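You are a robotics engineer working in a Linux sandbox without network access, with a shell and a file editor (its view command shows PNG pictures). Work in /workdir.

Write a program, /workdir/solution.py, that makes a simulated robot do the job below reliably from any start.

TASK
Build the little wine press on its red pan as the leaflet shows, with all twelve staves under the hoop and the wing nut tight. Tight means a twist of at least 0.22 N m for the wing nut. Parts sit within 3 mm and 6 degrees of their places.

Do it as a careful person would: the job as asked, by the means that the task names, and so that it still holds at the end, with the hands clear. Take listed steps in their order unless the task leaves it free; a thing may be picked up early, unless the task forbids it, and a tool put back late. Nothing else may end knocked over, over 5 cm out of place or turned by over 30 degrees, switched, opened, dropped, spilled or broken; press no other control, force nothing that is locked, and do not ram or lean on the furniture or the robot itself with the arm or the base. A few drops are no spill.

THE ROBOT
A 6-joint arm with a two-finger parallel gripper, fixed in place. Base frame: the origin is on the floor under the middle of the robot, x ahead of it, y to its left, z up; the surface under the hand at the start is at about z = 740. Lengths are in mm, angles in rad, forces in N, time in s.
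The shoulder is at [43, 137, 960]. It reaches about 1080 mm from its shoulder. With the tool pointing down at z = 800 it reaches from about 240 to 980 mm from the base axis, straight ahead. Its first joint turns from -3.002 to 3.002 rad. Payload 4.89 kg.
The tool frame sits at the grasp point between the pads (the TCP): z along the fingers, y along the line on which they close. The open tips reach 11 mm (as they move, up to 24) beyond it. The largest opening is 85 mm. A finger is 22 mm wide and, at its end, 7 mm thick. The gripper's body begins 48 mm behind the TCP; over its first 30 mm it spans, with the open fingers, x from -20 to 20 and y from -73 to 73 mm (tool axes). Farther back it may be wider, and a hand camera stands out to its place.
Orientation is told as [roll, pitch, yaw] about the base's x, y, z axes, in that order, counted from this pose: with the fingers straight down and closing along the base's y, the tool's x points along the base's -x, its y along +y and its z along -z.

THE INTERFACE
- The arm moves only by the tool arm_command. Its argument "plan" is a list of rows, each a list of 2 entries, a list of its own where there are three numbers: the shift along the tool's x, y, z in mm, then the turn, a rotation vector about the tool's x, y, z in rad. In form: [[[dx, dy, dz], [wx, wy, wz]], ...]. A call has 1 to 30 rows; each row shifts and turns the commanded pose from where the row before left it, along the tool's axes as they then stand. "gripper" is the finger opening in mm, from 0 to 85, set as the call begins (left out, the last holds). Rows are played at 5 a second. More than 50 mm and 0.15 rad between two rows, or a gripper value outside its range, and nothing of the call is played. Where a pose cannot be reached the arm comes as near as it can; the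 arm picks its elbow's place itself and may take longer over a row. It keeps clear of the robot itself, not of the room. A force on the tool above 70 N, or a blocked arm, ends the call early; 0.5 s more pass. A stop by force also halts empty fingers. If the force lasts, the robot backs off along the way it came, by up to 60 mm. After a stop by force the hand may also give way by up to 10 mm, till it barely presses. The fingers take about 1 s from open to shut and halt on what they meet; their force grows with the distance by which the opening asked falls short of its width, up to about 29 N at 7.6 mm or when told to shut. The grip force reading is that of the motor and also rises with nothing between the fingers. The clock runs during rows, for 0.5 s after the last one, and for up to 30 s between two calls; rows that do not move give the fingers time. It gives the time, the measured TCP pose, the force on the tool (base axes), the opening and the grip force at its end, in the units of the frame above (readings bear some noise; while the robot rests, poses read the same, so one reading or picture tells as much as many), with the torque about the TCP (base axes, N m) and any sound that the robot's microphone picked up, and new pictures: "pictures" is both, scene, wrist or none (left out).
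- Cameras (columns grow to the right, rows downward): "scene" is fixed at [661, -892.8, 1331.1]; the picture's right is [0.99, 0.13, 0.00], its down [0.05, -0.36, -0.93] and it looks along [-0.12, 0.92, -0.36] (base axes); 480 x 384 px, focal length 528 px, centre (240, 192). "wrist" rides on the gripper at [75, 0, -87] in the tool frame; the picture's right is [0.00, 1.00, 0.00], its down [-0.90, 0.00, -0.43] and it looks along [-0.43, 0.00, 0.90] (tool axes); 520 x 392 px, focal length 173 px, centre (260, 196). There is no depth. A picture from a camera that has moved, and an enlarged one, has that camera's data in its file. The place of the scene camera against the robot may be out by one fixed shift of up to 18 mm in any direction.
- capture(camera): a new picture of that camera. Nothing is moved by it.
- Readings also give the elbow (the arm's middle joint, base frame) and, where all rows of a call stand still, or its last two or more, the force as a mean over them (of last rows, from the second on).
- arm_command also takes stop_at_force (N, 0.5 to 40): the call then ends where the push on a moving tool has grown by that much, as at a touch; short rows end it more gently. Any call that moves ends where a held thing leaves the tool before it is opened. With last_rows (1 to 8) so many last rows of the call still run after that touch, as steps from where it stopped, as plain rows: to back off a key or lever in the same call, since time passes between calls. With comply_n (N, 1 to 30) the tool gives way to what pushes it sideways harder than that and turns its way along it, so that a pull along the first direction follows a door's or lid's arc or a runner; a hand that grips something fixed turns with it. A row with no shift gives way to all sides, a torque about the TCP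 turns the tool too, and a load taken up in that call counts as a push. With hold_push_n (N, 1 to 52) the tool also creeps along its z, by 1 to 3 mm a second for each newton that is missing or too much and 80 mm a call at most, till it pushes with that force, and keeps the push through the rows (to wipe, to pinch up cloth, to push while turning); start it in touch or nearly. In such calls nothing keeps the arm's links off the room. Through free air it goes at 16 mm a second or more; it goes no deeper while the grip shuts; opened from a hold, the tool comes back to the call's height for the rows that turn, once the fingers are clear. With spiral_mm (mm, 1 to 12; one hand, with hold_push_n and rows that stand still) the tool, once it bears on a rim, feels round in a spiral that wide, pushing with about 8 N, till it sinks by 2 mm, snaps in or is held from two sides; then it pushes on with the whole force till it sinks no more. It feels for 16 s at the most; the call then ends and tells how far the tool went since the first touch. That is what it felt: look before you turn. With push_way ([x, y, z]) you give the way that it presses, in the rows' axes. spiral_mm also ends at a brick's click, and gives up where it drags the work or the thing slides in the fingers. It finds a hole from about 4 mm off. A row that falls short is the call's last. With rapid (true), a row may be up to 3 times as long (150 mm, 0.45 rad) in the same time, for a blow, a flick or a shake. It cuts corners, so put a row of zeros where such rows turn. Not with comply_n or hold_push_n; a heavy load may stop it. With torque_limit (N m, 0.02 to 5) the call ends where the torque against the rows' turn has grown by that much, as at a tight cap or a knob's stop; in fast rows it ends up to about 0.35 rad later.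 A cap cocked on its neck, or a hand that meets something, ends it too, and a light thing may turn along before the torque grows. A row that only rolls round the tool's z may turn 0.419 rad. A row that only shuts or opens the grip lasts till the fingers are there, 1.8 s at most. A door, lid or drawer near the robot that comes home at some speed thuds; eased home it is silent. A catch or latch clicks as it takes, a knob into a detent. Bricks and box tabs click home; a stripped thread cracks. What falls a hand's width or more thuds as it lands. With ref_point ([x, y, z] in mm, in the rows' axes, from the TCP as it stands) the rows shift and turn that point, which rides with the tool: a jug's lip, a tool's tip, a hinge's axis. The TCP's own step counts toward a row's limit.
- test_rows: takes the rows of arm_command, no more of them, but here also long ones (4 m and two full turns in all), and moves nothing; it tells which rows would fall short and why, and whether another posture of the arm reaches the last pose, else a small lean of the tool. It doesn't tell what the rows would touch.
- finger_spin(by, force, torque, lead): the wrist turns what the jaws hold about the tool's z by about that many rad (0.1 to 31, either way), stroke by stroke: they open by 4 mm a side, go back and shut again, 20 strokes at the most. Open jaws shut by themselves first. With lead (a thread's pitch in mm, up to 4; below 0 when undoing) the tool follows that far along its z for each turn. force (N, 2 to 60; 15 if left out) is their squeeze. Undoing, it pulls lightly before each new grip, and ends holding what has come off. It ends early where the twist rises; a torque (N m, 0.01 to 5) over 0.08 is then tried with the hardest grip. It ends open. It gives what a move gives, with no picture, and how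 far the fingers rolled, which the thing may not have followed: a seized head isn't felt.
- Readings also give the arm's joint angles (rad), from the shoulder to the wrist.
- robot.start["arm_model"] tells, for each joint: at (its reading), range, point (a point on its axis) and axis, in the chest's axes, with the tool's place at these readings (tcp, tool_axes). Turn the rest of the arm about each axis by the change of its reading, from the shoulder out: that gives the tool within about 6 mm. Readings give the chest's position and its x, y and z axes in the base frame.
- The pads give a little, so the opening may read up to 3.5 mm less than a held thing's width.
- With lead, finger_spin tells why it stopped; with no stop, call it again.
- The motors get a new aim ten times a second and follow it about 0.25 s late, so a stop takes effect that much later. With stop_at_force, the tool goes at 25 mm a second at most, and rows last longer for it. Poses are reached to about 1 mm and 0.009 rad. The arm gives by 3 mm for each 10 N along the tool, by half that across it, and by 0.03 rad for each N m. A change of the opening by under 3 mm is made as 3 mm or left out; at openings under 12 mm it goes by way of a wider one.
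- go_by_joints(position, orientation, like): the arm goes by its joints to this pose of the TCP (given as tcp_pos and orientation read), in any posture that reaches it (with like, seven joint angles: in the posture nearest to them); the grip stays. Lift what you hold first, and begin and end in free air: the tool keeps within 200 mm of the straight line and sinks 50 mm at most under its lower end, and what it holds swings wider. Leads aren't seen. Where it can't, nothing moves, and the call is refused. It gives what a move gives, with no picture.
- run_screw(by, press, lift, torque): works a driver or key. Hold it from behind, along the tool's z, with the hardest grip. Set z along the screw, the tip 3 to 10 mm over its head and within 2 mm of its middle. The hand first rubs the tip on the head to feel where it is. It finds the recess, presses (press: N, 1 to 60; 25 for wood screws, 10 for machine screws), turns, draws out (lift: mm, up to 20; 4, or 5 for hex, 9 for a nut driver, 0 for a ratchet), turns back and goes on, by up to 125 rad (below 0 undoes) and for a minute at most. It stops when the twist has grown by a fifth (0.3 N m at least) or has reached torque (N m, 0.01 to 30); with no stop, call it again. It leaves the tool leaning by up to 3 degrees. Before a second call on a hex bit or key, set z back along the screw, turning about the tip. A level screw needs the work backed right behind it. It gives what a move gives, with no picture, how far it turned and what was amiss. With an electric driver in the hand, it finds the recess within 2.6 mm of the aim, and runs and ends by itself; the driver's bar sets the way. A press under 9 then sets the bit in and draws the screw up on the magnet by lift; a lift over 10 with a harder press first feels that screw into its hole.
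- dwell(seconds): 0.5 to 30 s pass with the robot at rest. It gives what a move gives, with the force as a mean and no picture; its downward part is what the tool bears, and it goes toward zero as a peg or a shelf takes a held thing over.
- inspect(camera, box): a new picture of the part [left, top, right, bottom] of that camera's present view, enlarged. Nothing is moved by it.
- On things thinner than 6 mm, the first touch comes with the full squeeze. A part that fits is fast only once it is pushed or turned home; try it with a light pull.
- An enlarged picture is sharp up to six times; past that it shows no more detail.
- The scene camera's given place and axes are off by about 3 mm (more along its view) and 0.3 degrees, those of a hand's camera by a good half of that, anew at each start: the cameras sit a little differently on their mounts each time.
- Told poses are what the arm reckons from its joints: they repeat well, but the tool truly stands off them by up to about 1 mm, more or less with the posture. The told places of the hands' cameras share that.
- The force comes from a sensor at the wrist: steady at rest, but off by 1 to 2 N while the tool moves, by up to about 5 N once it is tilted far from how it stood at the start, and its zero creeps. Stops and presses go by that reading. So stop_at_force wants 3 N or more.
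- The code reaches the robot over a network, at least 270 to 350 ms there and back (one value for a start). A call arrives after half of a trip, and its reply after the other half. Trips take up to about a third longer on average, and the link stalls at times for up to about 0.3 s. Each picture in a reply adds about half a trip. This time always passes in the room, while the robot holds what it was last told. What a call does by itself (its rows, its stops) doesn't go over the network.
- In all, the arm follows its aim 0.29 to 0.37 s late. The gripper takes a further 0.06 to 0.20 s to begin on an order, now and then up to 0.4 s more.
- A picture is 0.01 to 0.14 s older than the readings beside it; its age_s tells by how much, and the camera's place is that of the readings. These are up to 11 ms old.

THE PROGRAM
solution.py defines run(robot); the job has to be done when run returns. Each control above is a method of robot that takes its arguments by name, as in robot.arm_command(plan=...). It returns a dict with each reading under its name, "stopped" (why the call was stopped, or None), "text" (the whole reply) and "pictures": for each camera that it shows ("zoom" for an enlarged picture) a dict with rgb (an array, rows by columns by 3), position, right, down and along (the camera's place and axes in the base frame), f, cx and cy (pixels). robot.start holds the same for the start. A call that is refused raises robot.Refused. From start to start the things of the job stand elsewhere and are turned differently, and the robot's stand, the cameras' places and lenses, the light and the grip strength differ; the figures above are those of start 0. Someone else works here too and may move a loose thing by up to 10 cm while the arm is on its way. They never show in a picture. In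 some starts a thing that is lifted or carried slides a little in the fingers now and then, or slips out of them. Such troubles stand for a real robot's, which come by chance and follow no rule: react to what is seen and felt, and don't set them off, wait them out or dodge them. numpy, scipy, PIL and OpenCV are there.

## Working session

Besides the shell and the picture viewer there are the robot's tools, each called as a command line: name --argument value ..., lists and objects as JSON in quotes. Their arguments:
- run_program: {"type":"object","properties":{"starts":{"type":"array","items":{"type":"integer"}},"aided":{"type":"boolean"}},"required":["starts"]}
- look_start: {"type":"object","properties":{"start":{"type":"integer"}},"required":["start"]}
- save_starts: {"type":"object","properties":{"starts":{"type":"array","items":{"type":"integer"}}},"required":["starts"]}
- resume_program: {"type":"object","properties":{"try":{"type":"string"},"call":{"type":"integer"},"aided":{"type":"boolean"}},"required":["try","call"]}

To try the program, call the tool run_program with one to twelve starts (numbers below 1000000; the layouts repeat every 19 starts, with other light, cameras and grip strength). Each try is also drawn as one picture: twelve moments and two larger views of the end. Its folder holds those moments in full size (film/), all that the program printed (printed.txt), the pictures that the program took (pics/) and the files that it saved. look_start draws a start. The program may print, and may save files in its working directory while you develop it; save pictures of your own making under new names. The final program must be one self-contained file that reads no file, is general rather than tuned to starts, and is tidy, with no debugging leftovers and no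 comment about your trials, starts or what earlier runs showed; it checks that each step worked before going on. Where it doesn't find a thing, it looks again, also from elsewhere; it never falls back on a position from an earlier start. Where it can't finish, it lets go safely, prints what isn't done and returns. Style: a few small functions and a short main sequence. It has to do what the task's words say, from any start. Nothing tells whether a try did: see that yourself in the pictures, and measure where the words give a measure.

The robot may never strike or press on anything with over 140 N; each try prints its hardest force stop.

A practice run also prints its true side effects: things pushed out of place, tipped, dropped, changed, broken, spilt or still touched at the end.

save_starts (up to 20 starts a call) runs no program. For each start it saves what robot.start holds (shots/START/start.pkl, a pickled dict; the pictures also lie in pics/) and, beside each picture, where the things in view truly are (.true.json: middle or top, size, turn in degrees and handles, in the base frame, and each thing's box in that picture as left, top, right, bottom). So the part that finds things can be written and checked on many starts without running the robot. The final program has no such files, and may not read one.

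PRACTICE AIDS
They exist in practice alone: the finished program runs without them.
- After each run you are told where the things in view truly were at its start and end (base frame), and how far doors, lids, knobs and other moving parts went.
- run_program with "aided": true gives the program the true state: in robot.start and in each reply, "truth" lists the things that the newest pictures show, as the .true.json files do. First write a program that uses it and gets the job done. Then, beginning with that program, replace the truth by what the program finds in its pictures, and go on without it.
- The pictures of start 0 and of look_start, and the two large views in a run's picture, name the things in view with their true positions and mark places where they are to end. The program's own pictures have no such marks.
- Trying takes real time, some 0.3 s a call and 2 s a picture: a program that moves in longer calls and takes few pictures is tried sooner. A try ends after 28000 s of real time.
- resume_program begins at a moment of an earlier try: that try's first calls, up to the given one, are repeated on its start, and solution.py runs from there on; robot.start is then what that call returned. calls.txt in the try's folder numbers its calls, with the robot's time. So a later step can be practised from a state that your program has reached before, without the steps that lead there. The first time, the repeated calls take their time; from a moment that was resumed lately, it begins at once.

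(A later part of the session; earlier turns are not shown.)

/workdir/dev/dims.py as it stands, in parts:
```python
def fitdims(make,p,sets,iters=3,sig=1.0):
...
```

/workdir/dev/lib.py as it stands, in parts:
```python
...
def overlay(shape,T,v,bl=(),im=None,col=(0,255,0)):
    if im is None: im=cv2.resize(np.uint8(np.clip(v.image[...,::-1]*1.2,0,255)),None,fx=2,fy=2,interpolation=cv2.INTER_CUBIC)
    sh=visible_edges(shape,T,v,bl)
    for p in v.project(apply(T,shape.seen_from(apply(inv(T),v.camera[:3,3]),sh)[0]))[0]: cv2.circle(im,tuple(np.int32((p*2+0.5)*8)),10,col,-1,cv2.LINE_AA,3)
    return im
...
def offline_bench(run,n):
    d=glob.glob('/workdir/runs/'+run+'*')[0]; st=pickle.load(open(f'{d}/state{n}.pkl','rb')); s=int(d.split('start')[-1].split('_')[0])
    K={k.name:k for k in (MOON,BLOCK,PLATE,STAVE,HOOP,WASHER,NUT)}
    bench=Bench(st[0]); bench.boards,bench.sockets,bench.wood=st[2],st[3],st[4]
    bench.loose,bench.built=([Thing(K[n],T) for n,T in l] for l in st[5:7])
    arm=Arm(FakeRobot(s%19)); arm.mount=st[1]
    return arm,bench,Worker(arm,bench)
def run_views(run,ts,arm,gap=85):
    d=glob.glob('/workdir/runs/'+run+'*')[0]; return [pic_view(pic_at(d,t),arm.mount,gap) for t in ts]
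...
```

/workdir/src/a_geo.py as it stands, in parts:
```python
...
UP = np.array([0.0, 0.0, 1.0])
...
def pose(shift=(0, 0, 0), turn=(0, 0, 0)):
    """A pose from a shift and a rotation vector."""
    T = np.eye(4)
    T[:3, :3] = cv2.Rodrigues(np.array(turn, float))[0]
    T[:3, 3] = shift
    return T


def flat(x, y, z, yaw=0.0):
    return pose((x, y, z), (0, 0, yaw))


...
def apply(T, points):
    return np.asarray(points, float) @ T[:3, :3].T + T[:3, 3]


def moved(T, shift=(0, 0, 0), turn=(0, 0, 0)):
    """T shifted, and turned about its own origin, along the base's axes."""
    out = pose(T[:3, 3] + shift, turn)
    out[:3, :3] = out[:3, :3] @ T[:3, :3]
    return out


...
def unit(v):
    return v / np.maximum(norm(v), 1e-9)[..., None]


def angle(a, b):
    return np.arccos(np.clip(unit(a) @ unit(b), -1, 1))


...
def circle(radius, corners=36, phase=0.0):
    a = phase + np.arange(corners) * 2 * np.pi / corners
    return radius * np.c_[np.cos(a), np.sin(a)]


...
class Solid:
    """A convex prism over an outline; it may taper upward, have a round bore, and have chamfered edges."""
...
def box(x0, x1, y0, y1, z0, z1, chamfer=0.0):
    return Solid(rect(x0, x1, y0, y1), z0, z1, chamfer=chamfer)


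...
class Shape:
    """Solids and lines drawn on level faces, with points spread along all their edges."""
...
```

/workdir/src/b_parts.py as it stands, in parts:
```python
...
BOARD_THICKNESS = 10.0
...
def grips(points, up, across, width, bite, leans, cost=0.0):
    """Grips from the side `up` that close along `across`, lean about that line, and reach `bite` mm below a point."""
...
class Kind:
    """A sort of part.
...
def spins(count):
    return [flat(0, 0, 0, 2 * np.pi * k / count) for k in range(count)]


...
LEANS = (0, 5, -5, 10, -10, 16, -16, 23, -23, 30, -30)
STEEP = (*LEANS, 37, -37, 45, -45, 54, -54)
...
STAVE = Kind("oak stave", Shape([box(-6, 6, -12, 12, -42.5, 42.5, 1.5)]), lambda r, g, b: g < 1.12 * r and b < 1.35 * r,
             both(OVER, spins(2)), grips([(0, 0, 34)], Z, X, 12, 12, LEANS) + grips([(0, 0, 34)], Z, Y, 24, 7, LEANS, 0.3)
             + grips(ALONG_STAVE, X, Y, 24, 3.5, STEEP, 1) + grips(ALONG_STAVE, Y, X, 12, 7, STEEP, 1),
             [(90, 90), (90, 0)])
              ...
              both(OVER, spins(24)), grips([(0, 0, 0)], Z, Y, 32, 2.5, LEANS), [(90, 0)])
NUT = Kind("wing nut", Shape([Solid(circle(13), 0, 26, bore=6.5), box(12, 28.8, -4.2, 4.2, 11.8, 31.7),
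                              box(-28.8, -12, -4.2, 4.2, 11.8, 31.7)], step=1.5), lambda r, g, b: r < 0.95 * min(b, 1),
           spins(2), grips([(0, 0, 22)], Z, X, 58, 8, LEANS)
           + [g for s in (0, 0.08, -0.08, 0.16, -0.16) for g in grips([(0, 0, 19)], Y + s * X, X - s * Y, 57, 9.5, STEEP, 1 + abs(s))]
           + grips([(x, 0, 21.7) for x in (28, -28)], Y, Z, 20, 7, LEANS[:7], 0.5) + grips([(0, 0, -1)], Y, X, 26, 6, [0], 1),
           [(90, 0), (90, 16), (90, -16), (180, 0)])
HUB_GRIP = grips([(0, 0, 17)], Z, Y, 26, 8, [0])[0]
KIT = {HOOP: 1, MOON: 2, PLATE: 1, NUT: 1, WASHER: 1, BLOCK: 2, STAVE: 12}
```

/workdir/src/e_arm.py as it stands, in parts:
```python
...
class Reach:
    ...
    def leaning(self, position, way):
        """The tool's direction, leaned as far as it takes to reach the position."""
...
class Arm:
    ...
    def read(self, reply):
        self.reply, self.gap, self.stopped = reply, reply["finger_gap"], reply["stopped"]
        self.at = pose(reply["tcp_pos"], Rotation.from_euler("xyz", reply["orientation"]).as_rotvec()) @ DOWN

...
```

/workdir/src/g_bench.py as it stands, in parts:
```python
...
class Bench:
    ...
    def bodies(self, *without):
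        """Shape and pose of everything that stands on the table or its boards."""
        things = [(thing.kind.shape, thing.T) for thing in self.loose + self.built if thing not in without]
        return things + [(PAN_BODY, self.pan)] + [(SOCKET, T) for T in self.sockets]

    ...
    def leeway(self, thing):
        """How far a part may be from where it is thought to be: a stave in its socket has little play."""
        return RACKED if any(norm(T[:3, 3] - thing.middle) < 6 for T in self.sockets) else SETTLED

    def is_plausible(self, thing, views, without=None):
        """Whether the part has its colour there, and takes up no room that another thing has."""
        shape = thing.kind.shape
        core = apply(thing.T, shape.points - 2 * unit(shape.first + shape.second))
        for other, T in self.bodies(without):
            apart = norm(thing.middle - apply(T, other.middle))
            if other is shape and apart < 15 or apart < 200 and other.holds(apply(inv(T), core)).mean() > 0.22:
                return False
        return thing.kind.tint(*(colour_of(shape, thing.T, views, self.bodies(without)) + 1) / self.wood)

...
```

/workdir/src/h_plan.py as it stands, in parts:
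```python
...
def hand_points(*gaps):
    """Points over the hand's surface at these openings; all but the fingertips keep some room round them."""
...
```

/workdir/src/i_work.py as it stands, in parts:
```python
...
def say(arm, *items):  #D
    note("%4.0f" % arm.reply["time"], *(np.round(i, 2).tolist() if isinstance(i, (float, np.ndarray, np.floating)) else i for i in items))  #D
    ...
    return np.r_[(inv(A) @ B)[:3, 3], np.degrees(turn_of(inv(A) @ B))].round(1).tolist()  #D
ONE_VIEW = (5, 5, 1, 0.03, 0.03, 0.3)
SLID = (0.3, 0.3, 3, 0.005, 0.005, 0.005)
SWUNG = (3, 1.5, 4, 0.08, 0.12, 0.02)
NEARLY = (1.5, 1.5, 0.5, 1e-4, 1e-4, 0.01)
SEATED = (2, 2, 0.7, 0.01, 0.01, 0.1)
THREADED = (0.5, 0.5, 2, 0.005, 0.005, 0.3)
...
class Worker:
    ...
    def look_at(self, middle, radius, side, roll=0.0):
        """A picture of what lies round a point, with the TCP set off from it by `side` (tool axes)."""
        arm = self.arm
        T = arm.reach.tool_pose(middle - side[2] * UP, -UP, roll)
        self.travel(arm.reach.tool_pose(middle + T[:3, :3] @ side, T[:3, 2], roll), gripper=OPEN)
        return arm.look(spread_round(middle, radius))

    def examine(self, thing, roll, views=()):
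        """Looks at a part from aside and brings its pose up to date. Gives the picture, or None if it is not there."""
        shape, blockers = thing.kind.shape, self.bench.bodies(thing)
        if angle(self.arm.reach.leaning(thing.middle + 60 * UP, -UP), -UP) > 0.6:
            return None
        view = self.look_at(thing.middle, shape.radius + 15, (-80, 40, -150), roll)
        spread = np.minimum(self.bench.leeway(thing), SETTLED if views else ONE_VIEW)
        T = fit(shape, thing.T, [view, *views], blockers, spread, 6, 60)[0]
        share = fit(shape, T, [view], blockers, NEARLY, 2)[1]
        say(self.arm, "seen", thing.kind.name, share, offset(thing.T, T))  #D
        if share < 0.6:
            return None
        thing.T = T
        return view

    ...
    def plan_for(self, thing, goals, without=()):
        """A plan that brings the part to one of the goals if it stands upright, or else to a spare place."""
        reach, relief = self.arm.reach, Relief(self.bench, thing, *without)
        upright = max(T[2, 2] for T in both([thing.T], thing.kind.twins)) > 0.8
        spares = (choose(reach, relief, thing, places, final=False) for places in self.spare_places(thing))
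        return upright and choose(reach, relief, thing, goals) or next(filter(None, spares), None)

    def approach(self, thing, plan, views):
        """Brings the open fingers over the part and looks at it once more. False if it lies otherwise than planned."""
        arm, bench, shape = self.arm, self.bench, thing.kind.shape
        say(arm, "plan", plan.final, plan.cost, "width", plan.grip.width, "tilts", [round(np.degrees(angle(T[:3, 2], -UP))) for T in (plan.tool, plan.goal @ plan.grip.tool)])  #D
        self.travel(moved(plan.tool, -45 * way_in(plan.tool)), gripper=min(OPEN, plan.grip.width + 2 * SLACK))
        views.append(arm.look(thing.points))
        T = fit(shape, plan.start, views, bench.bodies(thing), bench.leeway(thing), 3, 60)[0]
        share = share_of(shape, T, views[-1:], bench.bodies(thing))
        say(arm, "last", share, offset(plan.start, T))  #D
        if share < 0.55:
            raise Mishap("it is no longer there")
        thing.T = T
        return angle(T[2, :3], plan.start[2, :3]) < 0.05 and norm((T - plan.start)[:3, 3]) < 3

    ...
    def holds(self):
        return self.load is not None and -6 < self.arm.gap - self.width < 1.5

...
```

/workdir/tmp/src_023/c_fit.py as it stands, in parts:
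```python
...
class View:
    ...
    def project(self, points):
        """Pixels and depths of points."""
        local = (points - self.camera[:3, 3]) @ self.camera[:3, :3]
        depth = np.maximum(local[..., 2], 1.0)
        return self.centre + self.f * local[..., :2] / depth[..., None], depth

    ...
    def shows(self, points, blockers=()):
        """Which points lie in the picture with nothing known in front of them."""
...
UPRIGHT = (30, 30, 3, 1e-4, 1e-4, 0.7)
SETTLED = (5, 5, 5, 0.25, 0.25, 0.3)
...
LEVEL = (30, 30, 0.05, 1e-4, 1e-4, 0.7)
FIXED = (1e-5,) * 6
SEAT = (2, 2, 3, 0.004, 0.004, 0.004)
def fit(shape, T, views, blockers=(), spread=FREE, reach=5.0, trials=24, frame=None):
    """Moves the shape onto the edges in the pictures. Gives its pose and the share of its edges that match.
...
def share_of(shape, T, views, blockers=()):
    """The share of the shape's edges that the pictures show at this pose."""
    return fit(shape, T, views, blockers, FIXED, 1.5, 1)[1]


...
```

```bash
cd /workdir; for s in 115 116 122; do echo "== $s"; awk '/== step 19/{f=1} f' runs/031_start$s/log.txt | head -32; done
```

```text
== 115
 872 == step 19
 877 seen wing nut 0.75 [-3.3, -0.5, -0.4, 0.0, -0.6, 0.0]
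 877 plan False 2.33 width 57 tilts [32, 60]
 881 last 0.55 [-0.2, -0.3, 0.4, -1.7, 0.0, -1.0]
 881 MISHAP it is no longer there
 884 seen wing nut 0.75 [0.3, -0.1, -0.2, 0.2, -0.1, 0.6]
 884 plan False 3.17 width 57 tilts [39, 53]
 888 last 0.49 [-0.3, -0.1, 0.3, -1.5, 0.1, -0.5]
 888 MISHAP it is no longer there
 899 seen wing nut 0.64 [-1.0, -0.6, -0.0, -0.1, -0.7, -0.2]
 899 plan False 0.59 width 20 tilts [2, 0]
 906 last 0.76 [0.4, 0.8, 0.8, -3.0, 1.7, 6.4]
 906 plan False 3.76 width 57 tilts [29, 60]
 912 last 0.79 [0.4, -0.1, -0.1, 0.8, -1.9, 11.3]
 912 plan False 0.71 width 20 tilts [16, 0]
 919 last 0.73 [-0.1, 0.1, -0.3, 1.2, -0.2, 0.1]
 925 grip 22.0 [-0.6, -0.3, 0.3, 0.0, 0.2, 0.1]
 929 MISHAP it does not come away in the fingers
 932 seen wing nut 0.67 [-0.6, -0.4, -0.7, -0.9, 1.4, 1.8]
 932 plan False 1.47 width 20 tilts [2, 16]
 936 last 0.64 [0.0, -0.5, 0.1, 0.2, -0.5, 0.5]
 942 grip 22.0 [0.1, -0.2, 0.2, -0.2, -0.2, -0.1]
 946 MISHAP it does not come away in the fingers
 982 stock 0.62
boards [[609.0, -341.0], [200.0, -800.0]] [0.18 0.47 0.47]
racked [0.11, 0.16, 0.16, 0.18, 0.2, 0.21, 0.24, 0.24, 0.25, 0.25, 0.27, 0.28]
wing nut [0.67, 0.21]
1023 seen wing nut 0.66 [-0.3, -0.5, 0.2, -1.7, 0.9, 0.6]
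1023 plan False 0.69 width 20 tilts [18, 0]
1028 last 0.7 [0.3, 0.3, -0.1, -0.4, -0.4, -0.1]
1034 grip 22.0 [-0.4, -0.3, -0.3, -0.0, 0.1, 0.0]
1038 MISHAP it does not come away in the fingers
== 116
 802 == step 19
 812 seen wing nut 0.71 [0.3, -0.4, 0.6, -0.3, -0.8, -1.9]
 812 plan False 0.88 width 20 tilts [13, 5]
 816 last 0.69 [-0.0, 0.4, -0.0, -0.1, -0.4, 0.1]
 822 grip 22.0 [-0.3, 0.0, 0.1, 0.1, -0.2, 0.3]
 826 MISHAP it does not come away in the fingers
 829 seen wing nut 0.74 [0.0, -0.2, -0.4, 0.1, 0.2, -1.6]
 829 plan False 1.58 width 20 tilts [19, 0]
 833 last 0.7 [0.1, -0.1, 0.1, -0.0, -0.2, 1.0]
 839 grip 22.0 [-0.0, 0.3, -0.5, 0.1, -0.0, -0.1]
 842 MISHAP it does not come away in the fingers
 846 seen wing nut 0.73 [0.4, 0.2, -0.0, 0.7, -0.8, -1.3]
 846 plan False 2.1 width 20 tilts [36, 16]
 851 last 0.7 [-0.2, 0.5, -0.0, -0.6, -0.1, -0.5]
 857 grip 22.0 [-0.2, 0.3, -0.3, 0.1, 0.1, -0.3]
 860 MISHAP it does not come away in the fingers
 864 seen wing nut 0.75 [0.5, 0.1, -0.2, 0.8, -1.1, -0.6]
 864 plan False 2.33 width 20 tilts [5, 16]
 869 last 0.71 [-0.3, 0.3, -0.0, 0.4, 0.0, 3.8]
 869 plan False 2.12 width 20 tilts [1, 16]
 872 last 0.72 [0.0, -0.0, 0.0, 0.0, -0.1, 0.1]
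 878 grip 22.0 [0.1, 0.1, 0.5, 0.3, -0.0, 0.1]
 882 MISHAP it does not come away in the fingers
 918 stock 0.68
boards [[617.0, 175.0], [620.0, -420.0]] [0.35 0.48 0.49]
racked [0.17, 0.17, 0.19, 0.19, 0.19, 0.2, 0.21, 0.21, 0.22, 0.22, 0.22, 0.28]
wing nut [0.64, 0.23]
 958 seen wing nut 0.72 [0.8, -0.4, 0.1, -0.7, -1.4, -1.8]
 958 plan False 0.9 width 20 tilts [14, 5]
 962 last 0.69 [0.0, -0.1, 0.1, -0.1, -0.1, 1.4]
 968 grip 22.0 [0.1, -0.3, 0.0, 0.1, 0.0, 0.1]
 972 MISHAP it does not come away in the fingers
== 122
 775 == step 19
 780 seen wing nut 0.66 [2.8, 0.1, -0.6, 0.0, -0.8, -0.7]
 780 plan False 2.85 width 57 tilts [35, 53]
 784 last 0.73 [0.2, 1.0, 0.1, -0.1, 1.1, -12.3]
 784 plan False 0.81 width 20 tilts [20, 0]
 791 last 0.64 [0.1, -0.5, 0.0, 0.1, -0.2, 2.2]
 797 grip 22.1 [-0.2, -0.3, -0.6, 0.0, -0.2, 0.0]
 801 MISHAP it does not come away in the fingers
 804 seen wing nut 0.69 [-0.1, -0.3, -0.3, 0.8, 0.2, -1.6]
 804 plan False 1.52 width 20 tilts [3, 16]
 808 last 0.65 [-0.3, 0.4, -0.2, 0.6, 0.9, 1.3]
 814 grip 22.1 [-0.2, 0.3, -0.1, 0.2, 0.1, 0.2]
 818 MISHAP it does not come away in the fingers
 822 seen wing nut 0.72 [0.3, -0.4, -0.2, 0.2, -0.3, -1.5]
 822 plan False 2.0 width 20 tilts [35, 16]
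 826 last 0.62 [0.1, 0.5, -0.0, 0.2, -0.4, 0.8]
 832 grip 22.1 [0.1, -0.2, 0.7, -0.2, 0.1, -0.0]
 836 MISHAP it does not come away in the fingers
 840 seen wing nut 0.73 [0.3, -0.3, -0.0, -0.1, -0.2, -0.8]
 840 plan False 2.51 width 20 tilts [14, 5]
 845 last 0.63 [0.3, 0.0, 0.1, 0.2, -0.9, 1.3]
 851 grip 22.1 [-0.1, -0.6, -0.3, 0.1, -0.1, 0.0]
 855 MISHAP it does not come away in the fingers
 893 stock 0.66
boards [[275.0, 674.0], [706.0, 250.0]] [0.2  0.48 0.48]
racked [0.14, 0.14, 0.16, 0.17, 0.17, 0.18, 0.19, 0.21, 0.21, 0.21, 0.23, 0.31]
wing nut [0.63, 0.19]
 932 seen wing nut 0.7 [-0.2, -0.2, -0.2, 0.9, 0.6, -1.7]
 932 plan False 0.8 width 20 tilts [19, 0]
 937 last 0.7 [0.6, 0.0, 0.2, -0.7, -2.1, 1.4]
 943 grip 22.1 [0.0, 0.1, 0.4, 0.4, -0.0, -0.1]
 946 MISHAP it does not come away in the fingers
```

View /workdir/runs/031_start117/film.png

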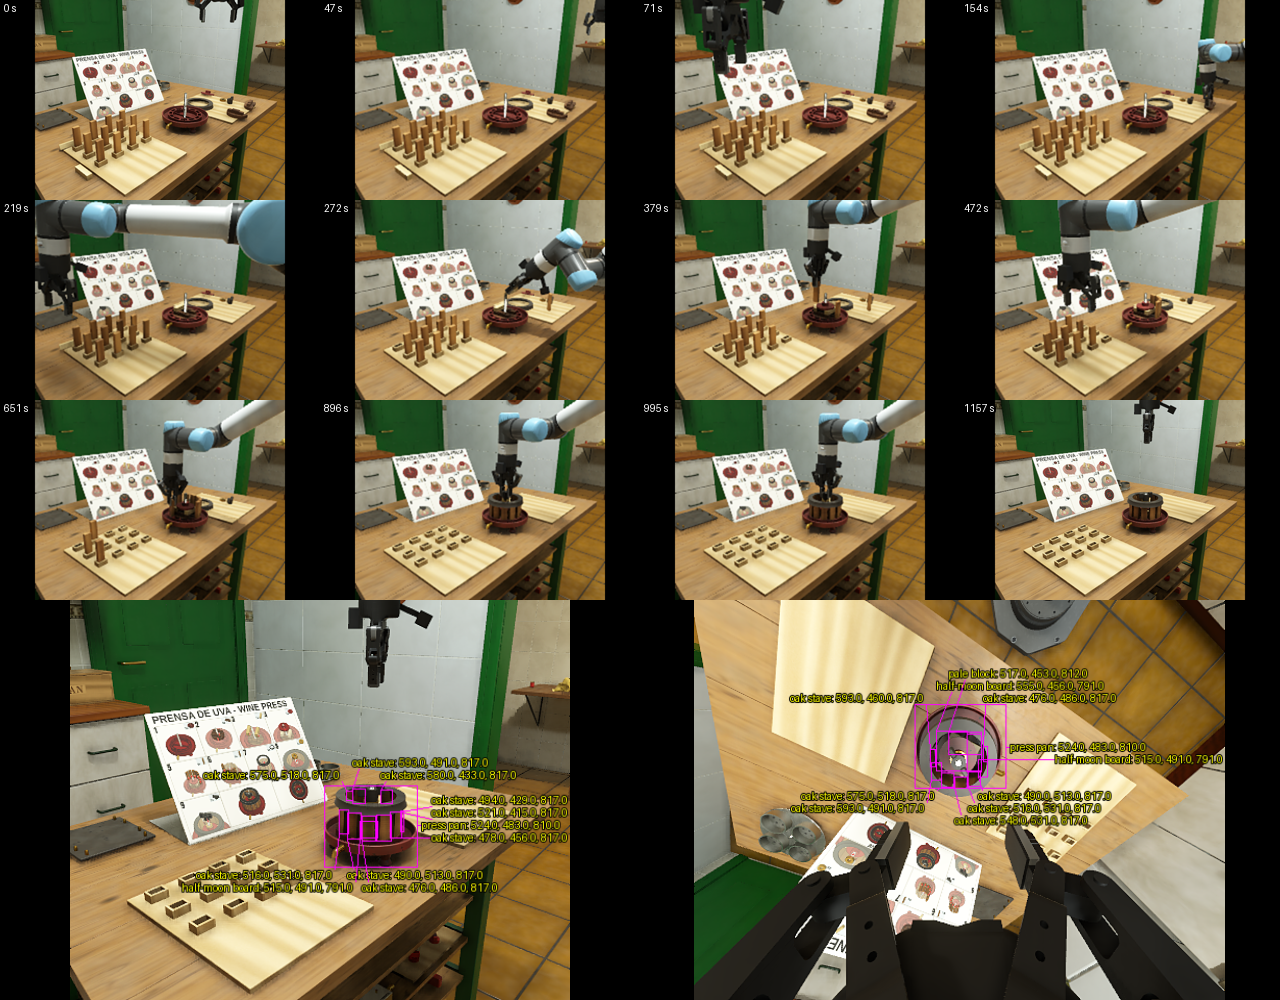

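```bash
cd /workdir && grep -h -B3 " grip " runs/031_start117/log.txt | awk '/plan/{w=$6} / grip /{printf "%s:%s ",w,$3}'; echo; cat > dev/t_nut.py <<'EOF'
exec(open('/workdir/dev/lib.py').read())
arm,b,w=offline_bench('031_start115',19)
nut=b.loose[0]; print(nut.kind.name,nut.T.round(2))
ts=[877,881,888,906,912,919]
vs=run_views('031_start115',ts,arm,67)
T,sh=fit(NUT.shape,nut.T,vs[:3],(),SETTLED,6,60); print(sh,T.round(2))
ims=[np.uint8(np.clip(cv2.resize(v.image[...,::-1]*1.6,None,fx=2,fy=2,interpolation=cv2.INTER_CUBIC),0,255)) for v in vs]
out=[]
for v,im in zip(vs,ims):
    x,y=v.project(apply(T,NUT.shape.middle)[None])[0][0]*2; r=v.f/v.project(apply(T,NUT.shape.middle)[None])[1][0]*2*42
    out.append(cv2.resize(cv2.getRectSubPix(overlay(NUT.shape,T,v,(),im),(int(2*r),int(2*r)),(x,y)),(420,420)))
cv2.imwrite('tmp/a.png',np.vstack([np.hstack(out[:3]),np.hstack(out[3:])]))
EOF
python3 dev/t_nut.py
```

```text
72:72.0 72:72.0 66:66.0 12:12.0 66:66.0 30:29.6 12:12.0 12:12.0 12:12.0 12:12.0 12:12.0 12:12.0 12:12.0 12:12.0 12:12.0 12:12.0 12:12.0 12:12.0 23:18.8 32:29.6 32:32.0 58:58.0 
wing nut [[-9.8000e-01 -3.0000e-02 -1.8000e-01  1.0367e+02]
 [-1.9000e-01  2.0000e-02  9.8000e-01 -8.7738e+02]
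 [-3.0000e-02  1.0000e+00 -3.0000e-02  7.6175e+02]
 [ 0.0000e+00  0.0000e+00  0.0000e+00  1.0000e+00]]
0.5962816620767565 [[-9.8000e-01 -4.0000e-02 -1.7000e-01  1.0708e+02]
 [-1.7000e-01 -1.0000e-02  9.9000e-01 -8.7684e+02]
 [-4.0000e-02  1.0000e+00  0.0000e+00  7.6112e+02]
 [ 0.0000e+00  0.0000e+00  0.0000e+00  1.0000e+00]]
```

View /workdir/tmp/a.png

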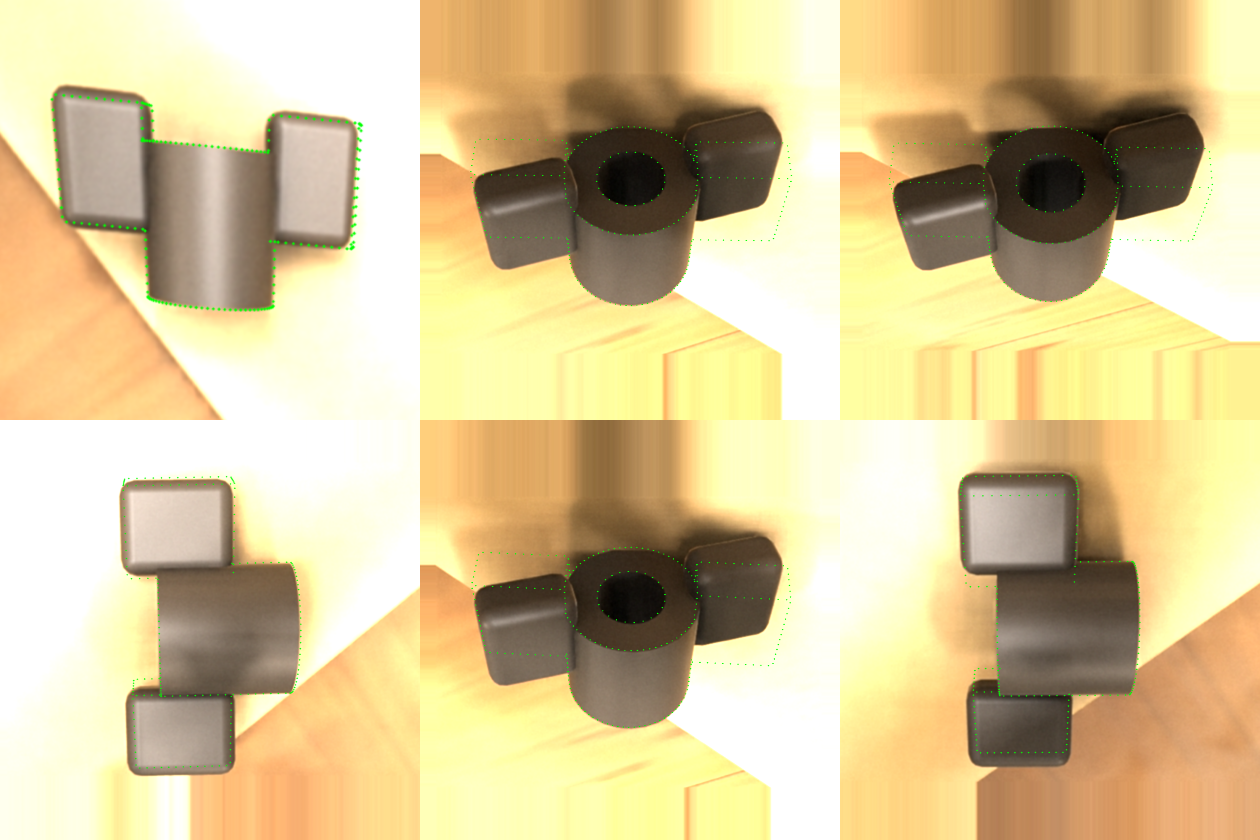

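```bash
cd /workdir && cat dev/dims.py | head -40; for s in 119 120; do echo "== $s"; grep -n -B4 -A14 "slipped" runs/031_start$s/log.txt | tail -22 | cut -c1-200; done; echo == 118; awk '/== step 18/{f=1} f' runs/031_start118/log.txt | head -44 | cut -c1-170
```

```text
def fitdims(make,p,sets,iters=3,sig=1.0):
    "sets: list of [T, views, spread, blockers]; p: dict of dimensions"
    p=dict(p); keys=list(p)
    for it in range(iters):
        S=make(**p); D=[]
        for k in keys:
            for e in (0.01,-0.01):
                S2=make(**{**p,k:p[k]+e})
                if len(S2.points)==len(S.points): D.append((S2,e)); break
            else: D.append((S,1)); print('count changes',k)
        H=np.eye(len(keys))/sig**2; g=np.zeros(len(keys)); shares=[]
        for st in sets:
            T,vs,spread,bl=st
            T,sh=fit(S,T,vs,bl,spread=spread,reach=2,trials=1); st[0]=T; shares.append(round(float(sh),2))
            A=[];b=[]
            for v in vs:
                shown=visible_edges(S,T,v,bl); e=edge_rows(S,T,v,bl,1.5,pose(apply(T,S.middle)))
                if e is None: continue
                rows,off,stg,px,ln=e
                bel=stg*np.exp(-0.5*(off/np.maximum(0.5,0.6*px))**2); j=bel.argmax(1); w=np.sqrt(bel.max(1)/(bel.max(1)+0.3))
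                eye=apply(inv(T),v.camera[:3,3]); J=np.einsum('knj,nj->nk',np.array([(S2.seen_from(eye,shown)[0]-S.seen_from(eye,shown)[0])/e for S2,e in D])@T[:3,:3].T,rows[:,:3])
                A.append(np.c_[J,rows[:,:len(spread)]]*w[:,None]); b.append(off[np.arange(len(j)),j]*w)
            A=np.vstack(A);b=np.concatenate(b);n=len(keys)
            N=A.T@A; N[n:,n:]+=np.diag(1/np.array(spread,float)**2); r=A.T@b
            K=N[:n,n:]@np.linalg.inv(N[n:,n:]); H+=N[:n,:n]-K@N[n:,:n]; g+=r[:n]-K@r[n:]
        d=np.linalg.solve(H,g)
        for k,x in zip(keys,d): p[k]+=x
        print({k:round(float(v),2) for k,v in p.items()},shares)
    return p
== 119
161- 692 seen oak stave 0.82 [-0.4, 0.2, -0.0, 0.1, -0.3, 0.1]
162- 692 plan True 0.29 width 12 tilts [0, 0]
163- 696 last 0.79 [0.1, 0.0, -0.2, -0.1, 0.0, 0.1]
164- 702 grip 12.0 [0.2, 0.0, -0.5, -0.2, 0.1, -0.1]
165: 706 MISHAP the part slipped out of the fingers
166- 715 seen oak stave 0.13 [0.9, 1.0, 0.0, -1.0, 0.6, -7.3]
167- 729 candidates [(0.73, 0.6, [482.0, 716.0, 745.0]), (0.58, 0.14, [524.0, 793.0, 750.0]), (0.55, 0.12, [593.0, 622.0, 745.0])]
168- 735 seen oak stave 0.74 [0.4, 0.2, -0.1, -0.3, 0.5, 0.6]
169- 735 plan False 2.27 width 24 tilts [23, 67]
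170- 741 last 0.74 [-3.6, -0.3, 0.2, 0.2, -2.2, 5.3]
171- 741 MISHAP the fingers find no room round it
172- 763 seen oak stave 0.75 [-0.0, -0.3, 0.4, -0.5, 0.4, -0.0]
173- 763 MISHAP the fingers find no room round it
174- 780 seen oak stave 0.76 [-0.2, -0.1, -0.0, 0.1, 0.4, 0.0]
175- 780 MISHAP the fingers find no room round it
176- 827 stock 0.7
177-boards [[341.0, 588.0], [776.0, 178.0]] [0.18 0.5  0.5 ]
178-racked [0.13, 0.17, 0.18, 0.18, 0.19, 0.22, 0.23, 0.23, 0.27, 0.28, 0.29, 0.3]
179-hoop [0.86, 0.21]
== 120
48- 258 plan True 1.17 width 66 tilts [32, 30]
49- 262 last 0.91 [0.1, -0.2, -0.8, -1.1, -1.2, 0.0]
--
110- 490 seen oak stave 0.86 [0.1, -0.6, -0.0, -0.1, 0.1, 0.0]
111- 490 plan True 0.3 width 12 tilts [0, 0]
112- 494 last 0.8 [-0.1, 0.0, -0.2, -0.1, 0.0, 0.2]
113- 500 grip 12.1 [-0.3, 0.5, -0.4, -0.1, -0.4, 0.0]
114: 505 MISHAP the part slipped out of the fingers
115- 512 seen oak stave 0.13 [-3.2, -3.8, 0.1, -0.7, -0.1, -5.5]
116- 525 candidates [(0.72, 0.54, [741.0, -88.0, 744.0]), (0.57, 0.29, [806.0, -31.0, 746.0]), (0.48, 0.23, [794.0, 116.0, 754.0])]
117- 530 seen oak stave 0.76 [-1.1, 1.0, 0.4, -0.1, -0.4, -16.0]
118- 530 MISHAP the fingers find no room round it
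119- 540 seen oak stave 0.83 [0.1, -0.1, -0.0, 0.1, -0.2, 0.1]
120- 540 plan True 0.3 width 12 tilts [0, 0]
121- 543 last 0.78 [0.2, 0.1, -0.2, -0.1, -0.1, -0.0]
122- 549 grip 12.1 [-0.1, 0.3, -0.2, 0.1, 0.0, -0.2]
123- 559 held 0.67 0.67 gap 12.1 [-0.0, -0.0, 1.3, 0.0, 0.0, 0.0]
124- 559 guide 0.87 [0.1, 0.2, -0.1, -0.0, -0.0, -0.0]
125- 567 down [0.07, 0.37, -1.46] [0.7, 0.0, 0.8] True
126- 570 lies 0.89 [0.2, 0.8, -0.1, -0.0, -0.0, -0.5]
127- 570 == step 11
128- 580 seen oak stave 0.83 [-0.0, -0.3, -0.0, 0.1, -0.3, 0.1]
== 118
 887 == step 18
 893 seen brass washer 0.91 [-0.6, 0.8, -0.2, -0.4, 1.0, 3.2]
 893 plan True 0.2 width 32 tilts [2, 5]
 896 last 0.91 [0.1, -0.1, -0.6, -0.7, -3.2, 0.3]
 896 MISHAP the fingers find no room round it
 912 seen brass washer 0.93 [0.4, 0.1, -0.0, -0.4, 0.3, -0.4]
 912 MISHAP the fingers find no room round it
 928 seen brass washer 0.92 [-0.2, -0.1, -0.1, -0.3, 0.2, -0.4]
 928 MISHAP the fingers find no room round it
 944 seen brass washer 0.92 [-0.0, -0.0, -0.0, -0.2, 0.1, -0.2]
 944 MISHAP the fingers find no room round it
 980 stock 0.56
boards [[482.0, -226.0], [72.0, -671.0]] [0.18 0.47 0.47]
racked [0.17, 0.17, 0.18, 0.22, 0.22, 0.23, 0.23, 0.24, 0.25, 0.26, 0.27, 0.27]
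wing nut [0.63]
brass washer [0.78, 0.19]
1019 seen brass washer 0.89 [-0.6, 0.6, -0.3, -0.5, 0.8, 2.8]
1019 plan True 0.21 width 32 tilts [3, 5]
1023 last 0.86 [-0.1, -0.0, -1.0, 0.1, 2.9, 1.0]
1029 grip 31.5 [-0.0, -0.0, -0.3, -0.2, -0.1, 0.2]
1035 held 0.89 0.89 gap 31.5 [-0.0, 0.2, -0.4, -0.1, -0.0, 0.0]
1035 guide 0.76 [-0.3, 0.1, 0.1, 0.0, 0.0, -0.0]
1040 down [0.35, -0.55, -0.99] [-0.5, -0.6, 1.8] True
1044 lies 0.94 [0.6, -0.5, -0.2, 0.0, -0.0, -0.0]
1044 == step 19
1052 seen wing nut 0.76 [0.1, 0.4, -0.3, 0.5, 0.4, -1.1]
1052 plan False 0.83 width 20 tilts [18, 0]
1056 last 0.69 [0.1, 0.2, 0.1, 1.0, -0.2, -0.3]
1062 grip 21.9 [-0.9, 0.4, 0.1, 0.2, 0.0, 0.2]
1066 MISHAP it does not come away in the fingers
1076 seen wing nut 0.72 [-0.2, -0.5, -0.6, -1.4, -0.1, -0.8]
1076 plan False 1.55 width 20 tilts [3, 16]
1081 last 0.67 [0.4, -0.8, 0.2, -0.5, -0.7, 3.0]
1081 plan False 1.47 width 20 tilts [1, 16]
1084 last 0.71 [-0.0, 0.1, 0.1, -0.5, -0.3, 0.0]
1090 grip 21.9 [-0.4, -0.5, -0.1, 0.1, 0.2, 0.0]
1094 MISHAP it does not come away in the fingers
1104 seen wing nut 0.76 [-0.3, 0.6, -0.6, 1.2, 1.3, -1.2]
1104 plan False 2.17 width 20 tilts [23, 5]
1109 last 0.71 [0.1, 0.0, -0.0, 0.9, -0.0, 0.5]
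1115 grip 21.9 [-0.4, -0.3, -0.5, 0.1, 0.2, 0.0]
1119 MISHAP it does not come away in the fingers
1129 seen wing nut 0.71 [-0.0, -0.4, -0.1, -0.9, 0.1, -1.6]
1129 plan False 2.74 width 20 tilts [8, 10]
```

```bash
cd /workdir && cat > dev/t_nut2.py <<'EOF'
exec(open('/workdir/dev/lib.py').read()); exec(open('/workdir/dev/dims.py').read())
def make(R=13,H=26,x0=12,x1=29,t=4.5,z0=11,z1=33,c=1.2,bore=6.5):
    return Shape([Solid(circle(R),0,H,bore=bore),box(x0,x1,-t,t,z0,z1,c),box(-x1,-x0,-t,t,z0,z1,c)],step=1.5)
S=make(); sets=[]
for run,ts in (('031_start115',[877,881,888,906,912,919]),('031_start122',[780,784,791]),('031_start116',[812,816]),('031_start118',[1052,1056]),('031_start121',None)):
    arm,b,w=offline_bench(run,19); nut=b.loose[0]
    if ts is None:
        L=open(f'runs/{run}/log.txt').read().split('== step 19')[1].split('grip')[0]; ts=[float(l.split()[0]) for l in L.splitlines() if 'seen' in l or 'last' in l]
    vs=run_views(run,ts,arm,67)
    res=[fit(S,nut.T@flat(0,0,0,a),vs,(),SETTLED,6,60) for a in (-.3,-.15,0,.15,.3)]
    print(run,[(round(float(s),2),round(np.degrees(np.arcsin(T[2,0])))) for T,s in res])
    T=max(res,key=lambda r:r[1])[0]; print('  z',T[2,3].round(1),'pitch',np.degrees(np.arcsin(T[2,2])).round(1),'low',apply(T,S.points)[:,2].min().round(1)); sets.append([T,vs,SETTLED,()])
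p=fitdims(make,dict(R=13,H=26,x0=12,x1=29,t=4.5,z0=11,z1=33,c=1.2,bore=6.5),sets,4)
S=make(**p); T,vs=sets[0][:2]
out=[]
for v in vs:
    im=np.uint8(np.clip(cv2.resize(v.image[...,::-1]*1.6,None,fx=2,fy=2,interpolation=cv2.INTER_CUBIC),0,255))
    x,y=v.project(apply(T,S.middle)[None])[0][0]*2; r=v.f/v.project(apply(T,S.middle)[None])[1][0]*2*42
    out.append(cv2.resize(cv2.getRectSubPix(overlay(S,T,v,(),im),(int(2*r),int(2*r)),(x,y)),(420,420)))
cv2.imwrite('tmp/a.png',np.hstack([out[0],out[1],out[3]]))
EOF
python3 dev/t_nut2.py
```

```text
031_start115 [(0.59, -12), (0.66, 0), (0.68, 5), (0.84, 16), (0.84, 16)]
  z 761.2 pitch 0.0 low 748.3
031_start122 [(0.8, -17), (0.8, -17), (0.8, -17), (0.71, -16), (0.65, 4)]
  z 761.6 pitch -0.3 low 748.4
031_start116 [(0.76, -17), (0.76, -17), (0.76, -17), (0.76, -17), (0.76, -17)]
  z 751.3 pitch -0.1 low 738.3
031_start118 [(0.7, -25), (0.73, -17), (0.73, -16), (0.71, -14), (0.71, -15)]
  z 760.8 pitch -2.1 low 746.9
031_start121 [(0.82, 14), (0.82, 14), (0.82, 14), (0.82, 14), (0.6, 34)]
  z 756.2 pitch -11.0 low 738.5
{'R': 12.96, 'H': 26.03, 'x0': 11.84, 'x1': 28.82, 't': 4.53, 'z0': 11.17, 'z1': 32.82, 'c': 1.24, 'bore': 6.48} [0.84, 0.8, 0.76, 0.73, 0.82]
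{'R': 12.94, 'H': 26.01, 'x0': 11.54, 'x1': 28.79, 't': 4.74, 'z0': 11.2, 'z1': 32.81, 'c': 1.61, 'bore': 6.47} [0.88, 0.84, 0.79, 0.75, 0.84]
{'R': 12.92, 'H': 26.01, 'x0': 11.33, 'x1': 28.79, 't': 4.86, 'z0': 11.19, 'z1': 32.82, 'c': 1.85, 'bore': 6.46} [0.91, 0.85, 0.81, 0.77, 0.85]
{'R': 12.9, 'H': 26.02, 'x0': 11.26, 'x1': 28.77, 't': 4.88, 'z0': 11.19, 'z1': 32.81, 'c': 1.87, 'bore': 6.45} [0.92, 0.86, 0.82, 0.78, 0.86]
```

View /workdir/tmp/a.png

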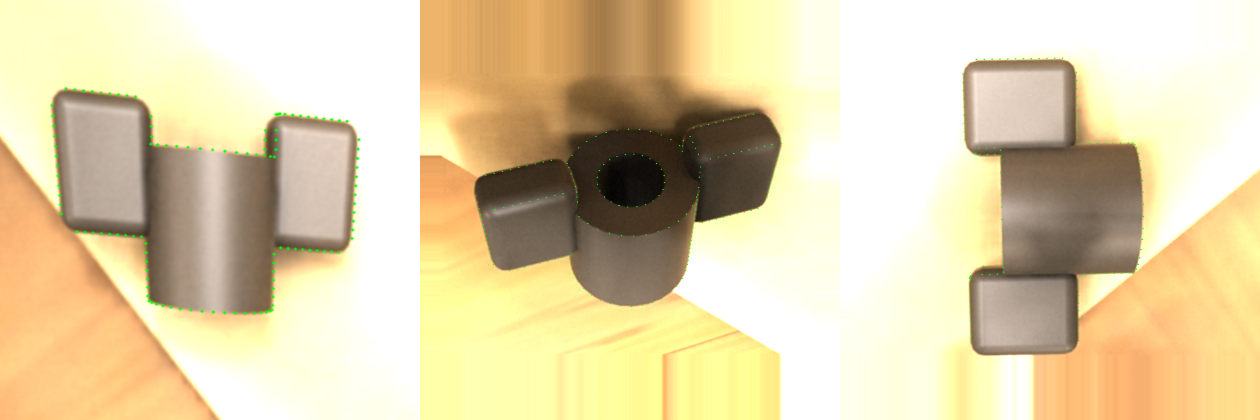

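```bash
cd /workdir && rm -rf tmp/src_031 && cp -r src tmp/src_031 && python3 - <<'EOF'
p='src/b_parts.py'; s=open(p).read()
a=s.index('NUT = Kind('); b=s.index('HUB_GRIP')
s=s[:a]+'''NUT = Kind("wing nut", Shape([Solid(circle(13), 0, 26, bore=6.5), box(11.2, 28.8, -4.9, 4.9, 11.2, 32.8, 1.8),
                              box(-28.8, -11.2, -4.9, 4.9, 11.2, 32.8, 1.8)], step=1.5), lambda r, g, b: r < 0.95 * min(b, 1),
           spins(2), grips([(0, 0, 22)], Z, X, 58, 8, LEANS)
           + [grip for s in (0.29, -0.29, 0.15, -0.15, 0) for bite in (11, 9)
              for grip in grips([(0, 0, 20)], Y + s * X, X - s * Y, 58, bite, STEEP, 3.2 - 0.2 * bite)]
           + grips([(x, 0, 22) for x in (28, -28)], Y, Z, 22, 7, LEANS[:7], 0.5) + grips([(0, 0, -1)], Y, X, 26, 6, [0], 1),
           [(90, 16), (90, -16), (90, 0), (180, 0)])
'''+s[b:]
open(p,'w').write(s)

p='src/g_bench.py'; s=open(p).read()
s=s.replace('''    def is_plausible(''','''    def lying_flat(self, thing):
        """The poses near to that of the part in which it would lie flat on the table or a board."""
        for rest in thing.kind.rests:
            up = max((thing.T[:3, :3] @ (rest @ twin)[2, :3] for twin in thing.kind.twins), key=lambda way: way[2])
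            T = pose(thing.middle, unit(np.cross(up, UP)) * angle(up, UP)) @ pose(-thing.middle) @ thing.T
            for ground in (self.table, self.table + BOARD_THICKNESS):
                rise = ground - apply(T, thing.kind.shape.points)[:, 2].min()
                if up[2] > 0.8 and abs(rise) < 5:
                    yield moved(T, rise * UP)

    def locate(self, thing, views, reach):
        """The part's pose by these pictures, and the share of it that the last one shows.

        It is taken to lie flat unless the pictures clearly tell otherwise, and never to reach into the ground.
        """
        shape, blockers = thing.kind.shape, self.bodies(thing)
        spread = np.minimum(self.leeway(thing), SETTLED if len(views) > 1 else ONE_VIEW)
        level = [fit(shape, T, views, blockers, np.minimum(spread, UPRIGHT), reach, 40) for T in self.lying_flat(thing)]
        free = [fit(shape, T, views, blockers, spread, reach, 60) for T, _ in [(thing.T, 0), *level]]
        T = max(free + [(T, share + 0.04) for T, share in level], key=lambda item: item[1])[0]
        depths = self.table + np.array([0, BOARD_THICKNESS]) - apply(T, shape.points)[:, 2].min()
        return moved(T, max([0, *depths[depths < 4]]) * UP), fit(shape, T, views[-1:], blockers, NEARLY, 2)[1]

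    def is_plausible(''')
open(p,'w').write(s)

p='src/c_fit.py'; s=open(p).read()
s=s.replace('''FIXED = (1e-5,)''','''ONE_VIEW = (5, 5, 1, 0.03, 0.03, 0.3)
NEARLY = (1.5, 1.5, 0.5, 1e-4, 1e-4, 0.01)
FIXED = (1e-5,)''')
open(p,'w').write(s)

p='src/i_work.py'; s=open(p).read()
s=s.replace('ONE_VIEW = (5, 5, 1, 0.03, 0.03, 0.3)\n','').replace('NEARLY = (1.5, 1.5, 0.5, 1e-4, 1e-4, 0.01)\n','')
s=s.replace('''        shape, blockers = thing.kind.shape, self.bench.bodies(thing)
        if angle(self.arm.reach.leaning(''','''        if angle(self.arm.reach.leaning(''')
s=s.replace('''        view = self.look_at(thing.middle, shape.radius + 15, (-80, 40, -150), roll)
        spread = np.minimum(self.bench.leeway(thing), SETTLED if views else ONE_VIEW)
        T = fit(shape, thing.T, [view, *views], blockers, spread, 6, 60)[0]
        share = fit(shape, T, [view], blockers, NEARLY, 2)[1]
''','''        view = self.look_at(thing.middle, thing.kind.shape.radius + 15, (-80, 40, -150), roll)
        T, share = self.bench.locate(thing, [*views, view], 6)
''')
s=s.replace('''        arm, bench, shape = self.arm, self.bench, thing.kind.shape
        say(arm, "plan"''','''        arm, thing.T = self.arm, plan.start
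        say(arm, "plan"''')
s=s.replace('''        T = fit(shape, plan.start, views, bench.bodies(thing), bench.leeway(thing), 3, 60)[0]
        share = share_of(shape, T, views[-1:], bench.bodies(thing))
''','''        T, share = self.bench.locate(thing, views, 3)
''')
s=s.replace("-6 < self.arm.gap - self.width < 1.5","-6 < self.arm.gap - self.width < 2.5")
open(p,'w').write(s)
EOF
cat > dev/t_loc.py <<'EOF'
exec(open('/workdir/dev/lib.py').read())
def deg(T): return round(np.degrees(angle(T[:3,2],-UP)))
def show(w,t,goals):
    p=w.plan_for(t,goals); print('    plan',p and (p.final,round(p.cost,2),p.grip.width,deg(p.tool),deg(p.goal@p.grip.tool),round(np.degrees(np.arcsin(p.tool[2,1]))), apply(p.tool,hand_points(p.grip.width))[:,2].min().round(1)))
for run,ts in (('031_start115',[877,881]),('031_start122',[780,784]),('031_start116',[812,816]),('031_start118',[1052,1056]),('031_start121',None)):
    arm,b,w=offline_bench(run,19); nut=b.loose[0]
    if ts is None:
        L=open(f'runs/{run}/log.txt').read().split('== step 19')[1].split('grip')[0]; ts=[float(l.split()[0]) for l in L.splitlines() if 'seen' in l or 'last' in l][:2]
    vs=run_views(run,ts,arm,67); print(run,b.table.round(2),arm.mount[:3,3].round(1))
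    for n in (1,2):
        t0=time.time(); nut.T,sh=b.locate(nut,vs[:n],6 if n==1 else 3); print('  ',round(sh,2),nut.T[:3,3].round(1),np.degrees(np.arcsin(nut.T[2,:3])).round(),round(time.time()-t0,1)); show(w,nut,[])
for run,n,ts,mid,yaw in (('031_start119',16,[735,741],(481,715,746),63),('031_start120',10,[530],(740,-89,746),-158)):
    arm,b,w=offline_bench(run,n); vs=run_views(run,ts,arm,85)
    t=[t for t in b.loose if t.kind is STAVE][0]; best=None
    for a in (0,90):
        t.T=flat(*mid,np.radians(yaw+a))@pose(turn=(0,np.pi/2,0))@flat(0,0,0,0.25)
        T,sh=b.locate(t,vs,6); print(run,round(sh,2),T[:3,3].round(1),np.degrees(np.arcsin(T[2,:3])).round())
        if sh>.6: t.T=T; show(w,t,[])
EOF
python3 dev/t_loc.py
```

```text
031_start115 739.02 [-0.7 -0.3  0.8]
   0.93 [ 107.  -876.8  762. ] [16. 74.  0.] 0.1
    plan (False, np.float64(2.32), 58, 30, 60, 0, np.float64(750.9))
   0.9 [ 107.  -876.8  762. ] [16. 74.  0.] 0.3
    plan (False, np.float64(2.32), 58, 30, 60, 0, np.float64(750.9))
031_start122 739.3 [ 0.5 -1.5  1.8]
   0.92 [728.3 143.8 762.3] [-16.  74.  -0.] 0.1
    plan (False, np.float64(2.61), 58, 37, 53, 0, np.float64(751.2))
   0.94 [728.3 143.9 762.3] [-16.  74.  -0.] 0.2
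    plan (False, np.float64(2.61), 58, 37, 53, 0, np.float64(751.2))
031_start116 739.59 [-0.3 -0.8 -3.5]
   0.88 [ 579.2 -586.1  752.6] [-16.  74.   0.] 0.2
    plan (False, np.float64(1.19), 22, 32, 0, 0, np.float64(750.6))
   0.72 [ 579.1 -586.   752.6] [-16.  74.   0.] 0.3
    plan (False, np.float64(1.19), 22, 32, 0, 0, np.float64(750.6))
031_start118 739.41 [ 1.2 -0.7  0.3]
   0.86 [ 111.4 -504.   762.4] [-16.  74.  -0.] 0.2
    plan (False, np.float64(2.87), 58, 45, 45, 0, np.float64(751.3))
   0.92 [ 111.6 -504.1  762.4] [-16.  74.  -0.] 0.3
    plan (False, np.float64(2.87), 58, 45, 45, 0, np.float64(751.3))
031_start121 739.41 [ 0.1 -0.2 -2.9]
   0.83 [809.3 146.8 760.3] [ 20.  66. -12.] 0.1
    plan (False, np.float64(0.87), 22, 24, 16, -12, np.float64(751.0))
   0.84 [809.  146.8 757. ] [ 13.  73. -11.] 0.2
    plan (False, np.float64(0.91), 22, 11, 0, -11, np.float64(751.2))
031_start119 0.03 [483.7 717.6 745.8] [-90.   0.   0.]
031_start119 0.84 [482.3 716.2 743.2] [-81.  -8.   2.]
    plan None
031_start120 0.12 [742.1 -89.5 745.2] [-90.  -0.   0.]
031_start120 0.8 [739.8 -88.6 746. ] [-89.  -1.  -1.]
    plan (False, np.float64(2.27), 24, 22, 67, 1, np.float64(742.9))
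```

```bash
cd /workdir && cat > dev/t_loc2.py <<'EOF'
exec(open('/workdir/dev/lib.py').read())
run,n,ts,mid,yaw='031_start119',16,[735,741],(481,715,746),153
arm,b,w=offline_bench(run,n); vs=run_views(run,ts,arm,85); print(b.table)
t=[t for t in b.loose if t.kind is STAVE][0]
t.T=flat(*mid,np.radians(yaw))@pose(turn=(0,np.pi/2,0))
L=fit(STAVE.shape,t.T,vs,b.bodies(t),UPRIGHT,6,40); F=fit(STAVE.shape,t.T,vs,b.bodies(t),SETTLED,6,60)
print(L[1],L[0][:3,3],F[1],F[0][:3,3])
out=[overlay(STAVE.shape,F[0],v,b.bodies(t),overlay(STAVE.shape,L[0],v,b.bodies(t)),(255,0,0)) for v in vs]
cv2.imwrite('tmp/a.png',cv2.resize(np.hstack(out),None,fx=.7,fy=.7,interpolation=cv2.INTER_AREA))
EOF
python3 dev/t_loc2.py
```

```text
739.7127442004878
0.6784261614372452 [482.99869263 716.45916451 748.36276244] 0.7878886958736454 [482.29722644 716.21641912 743.02401426]
```

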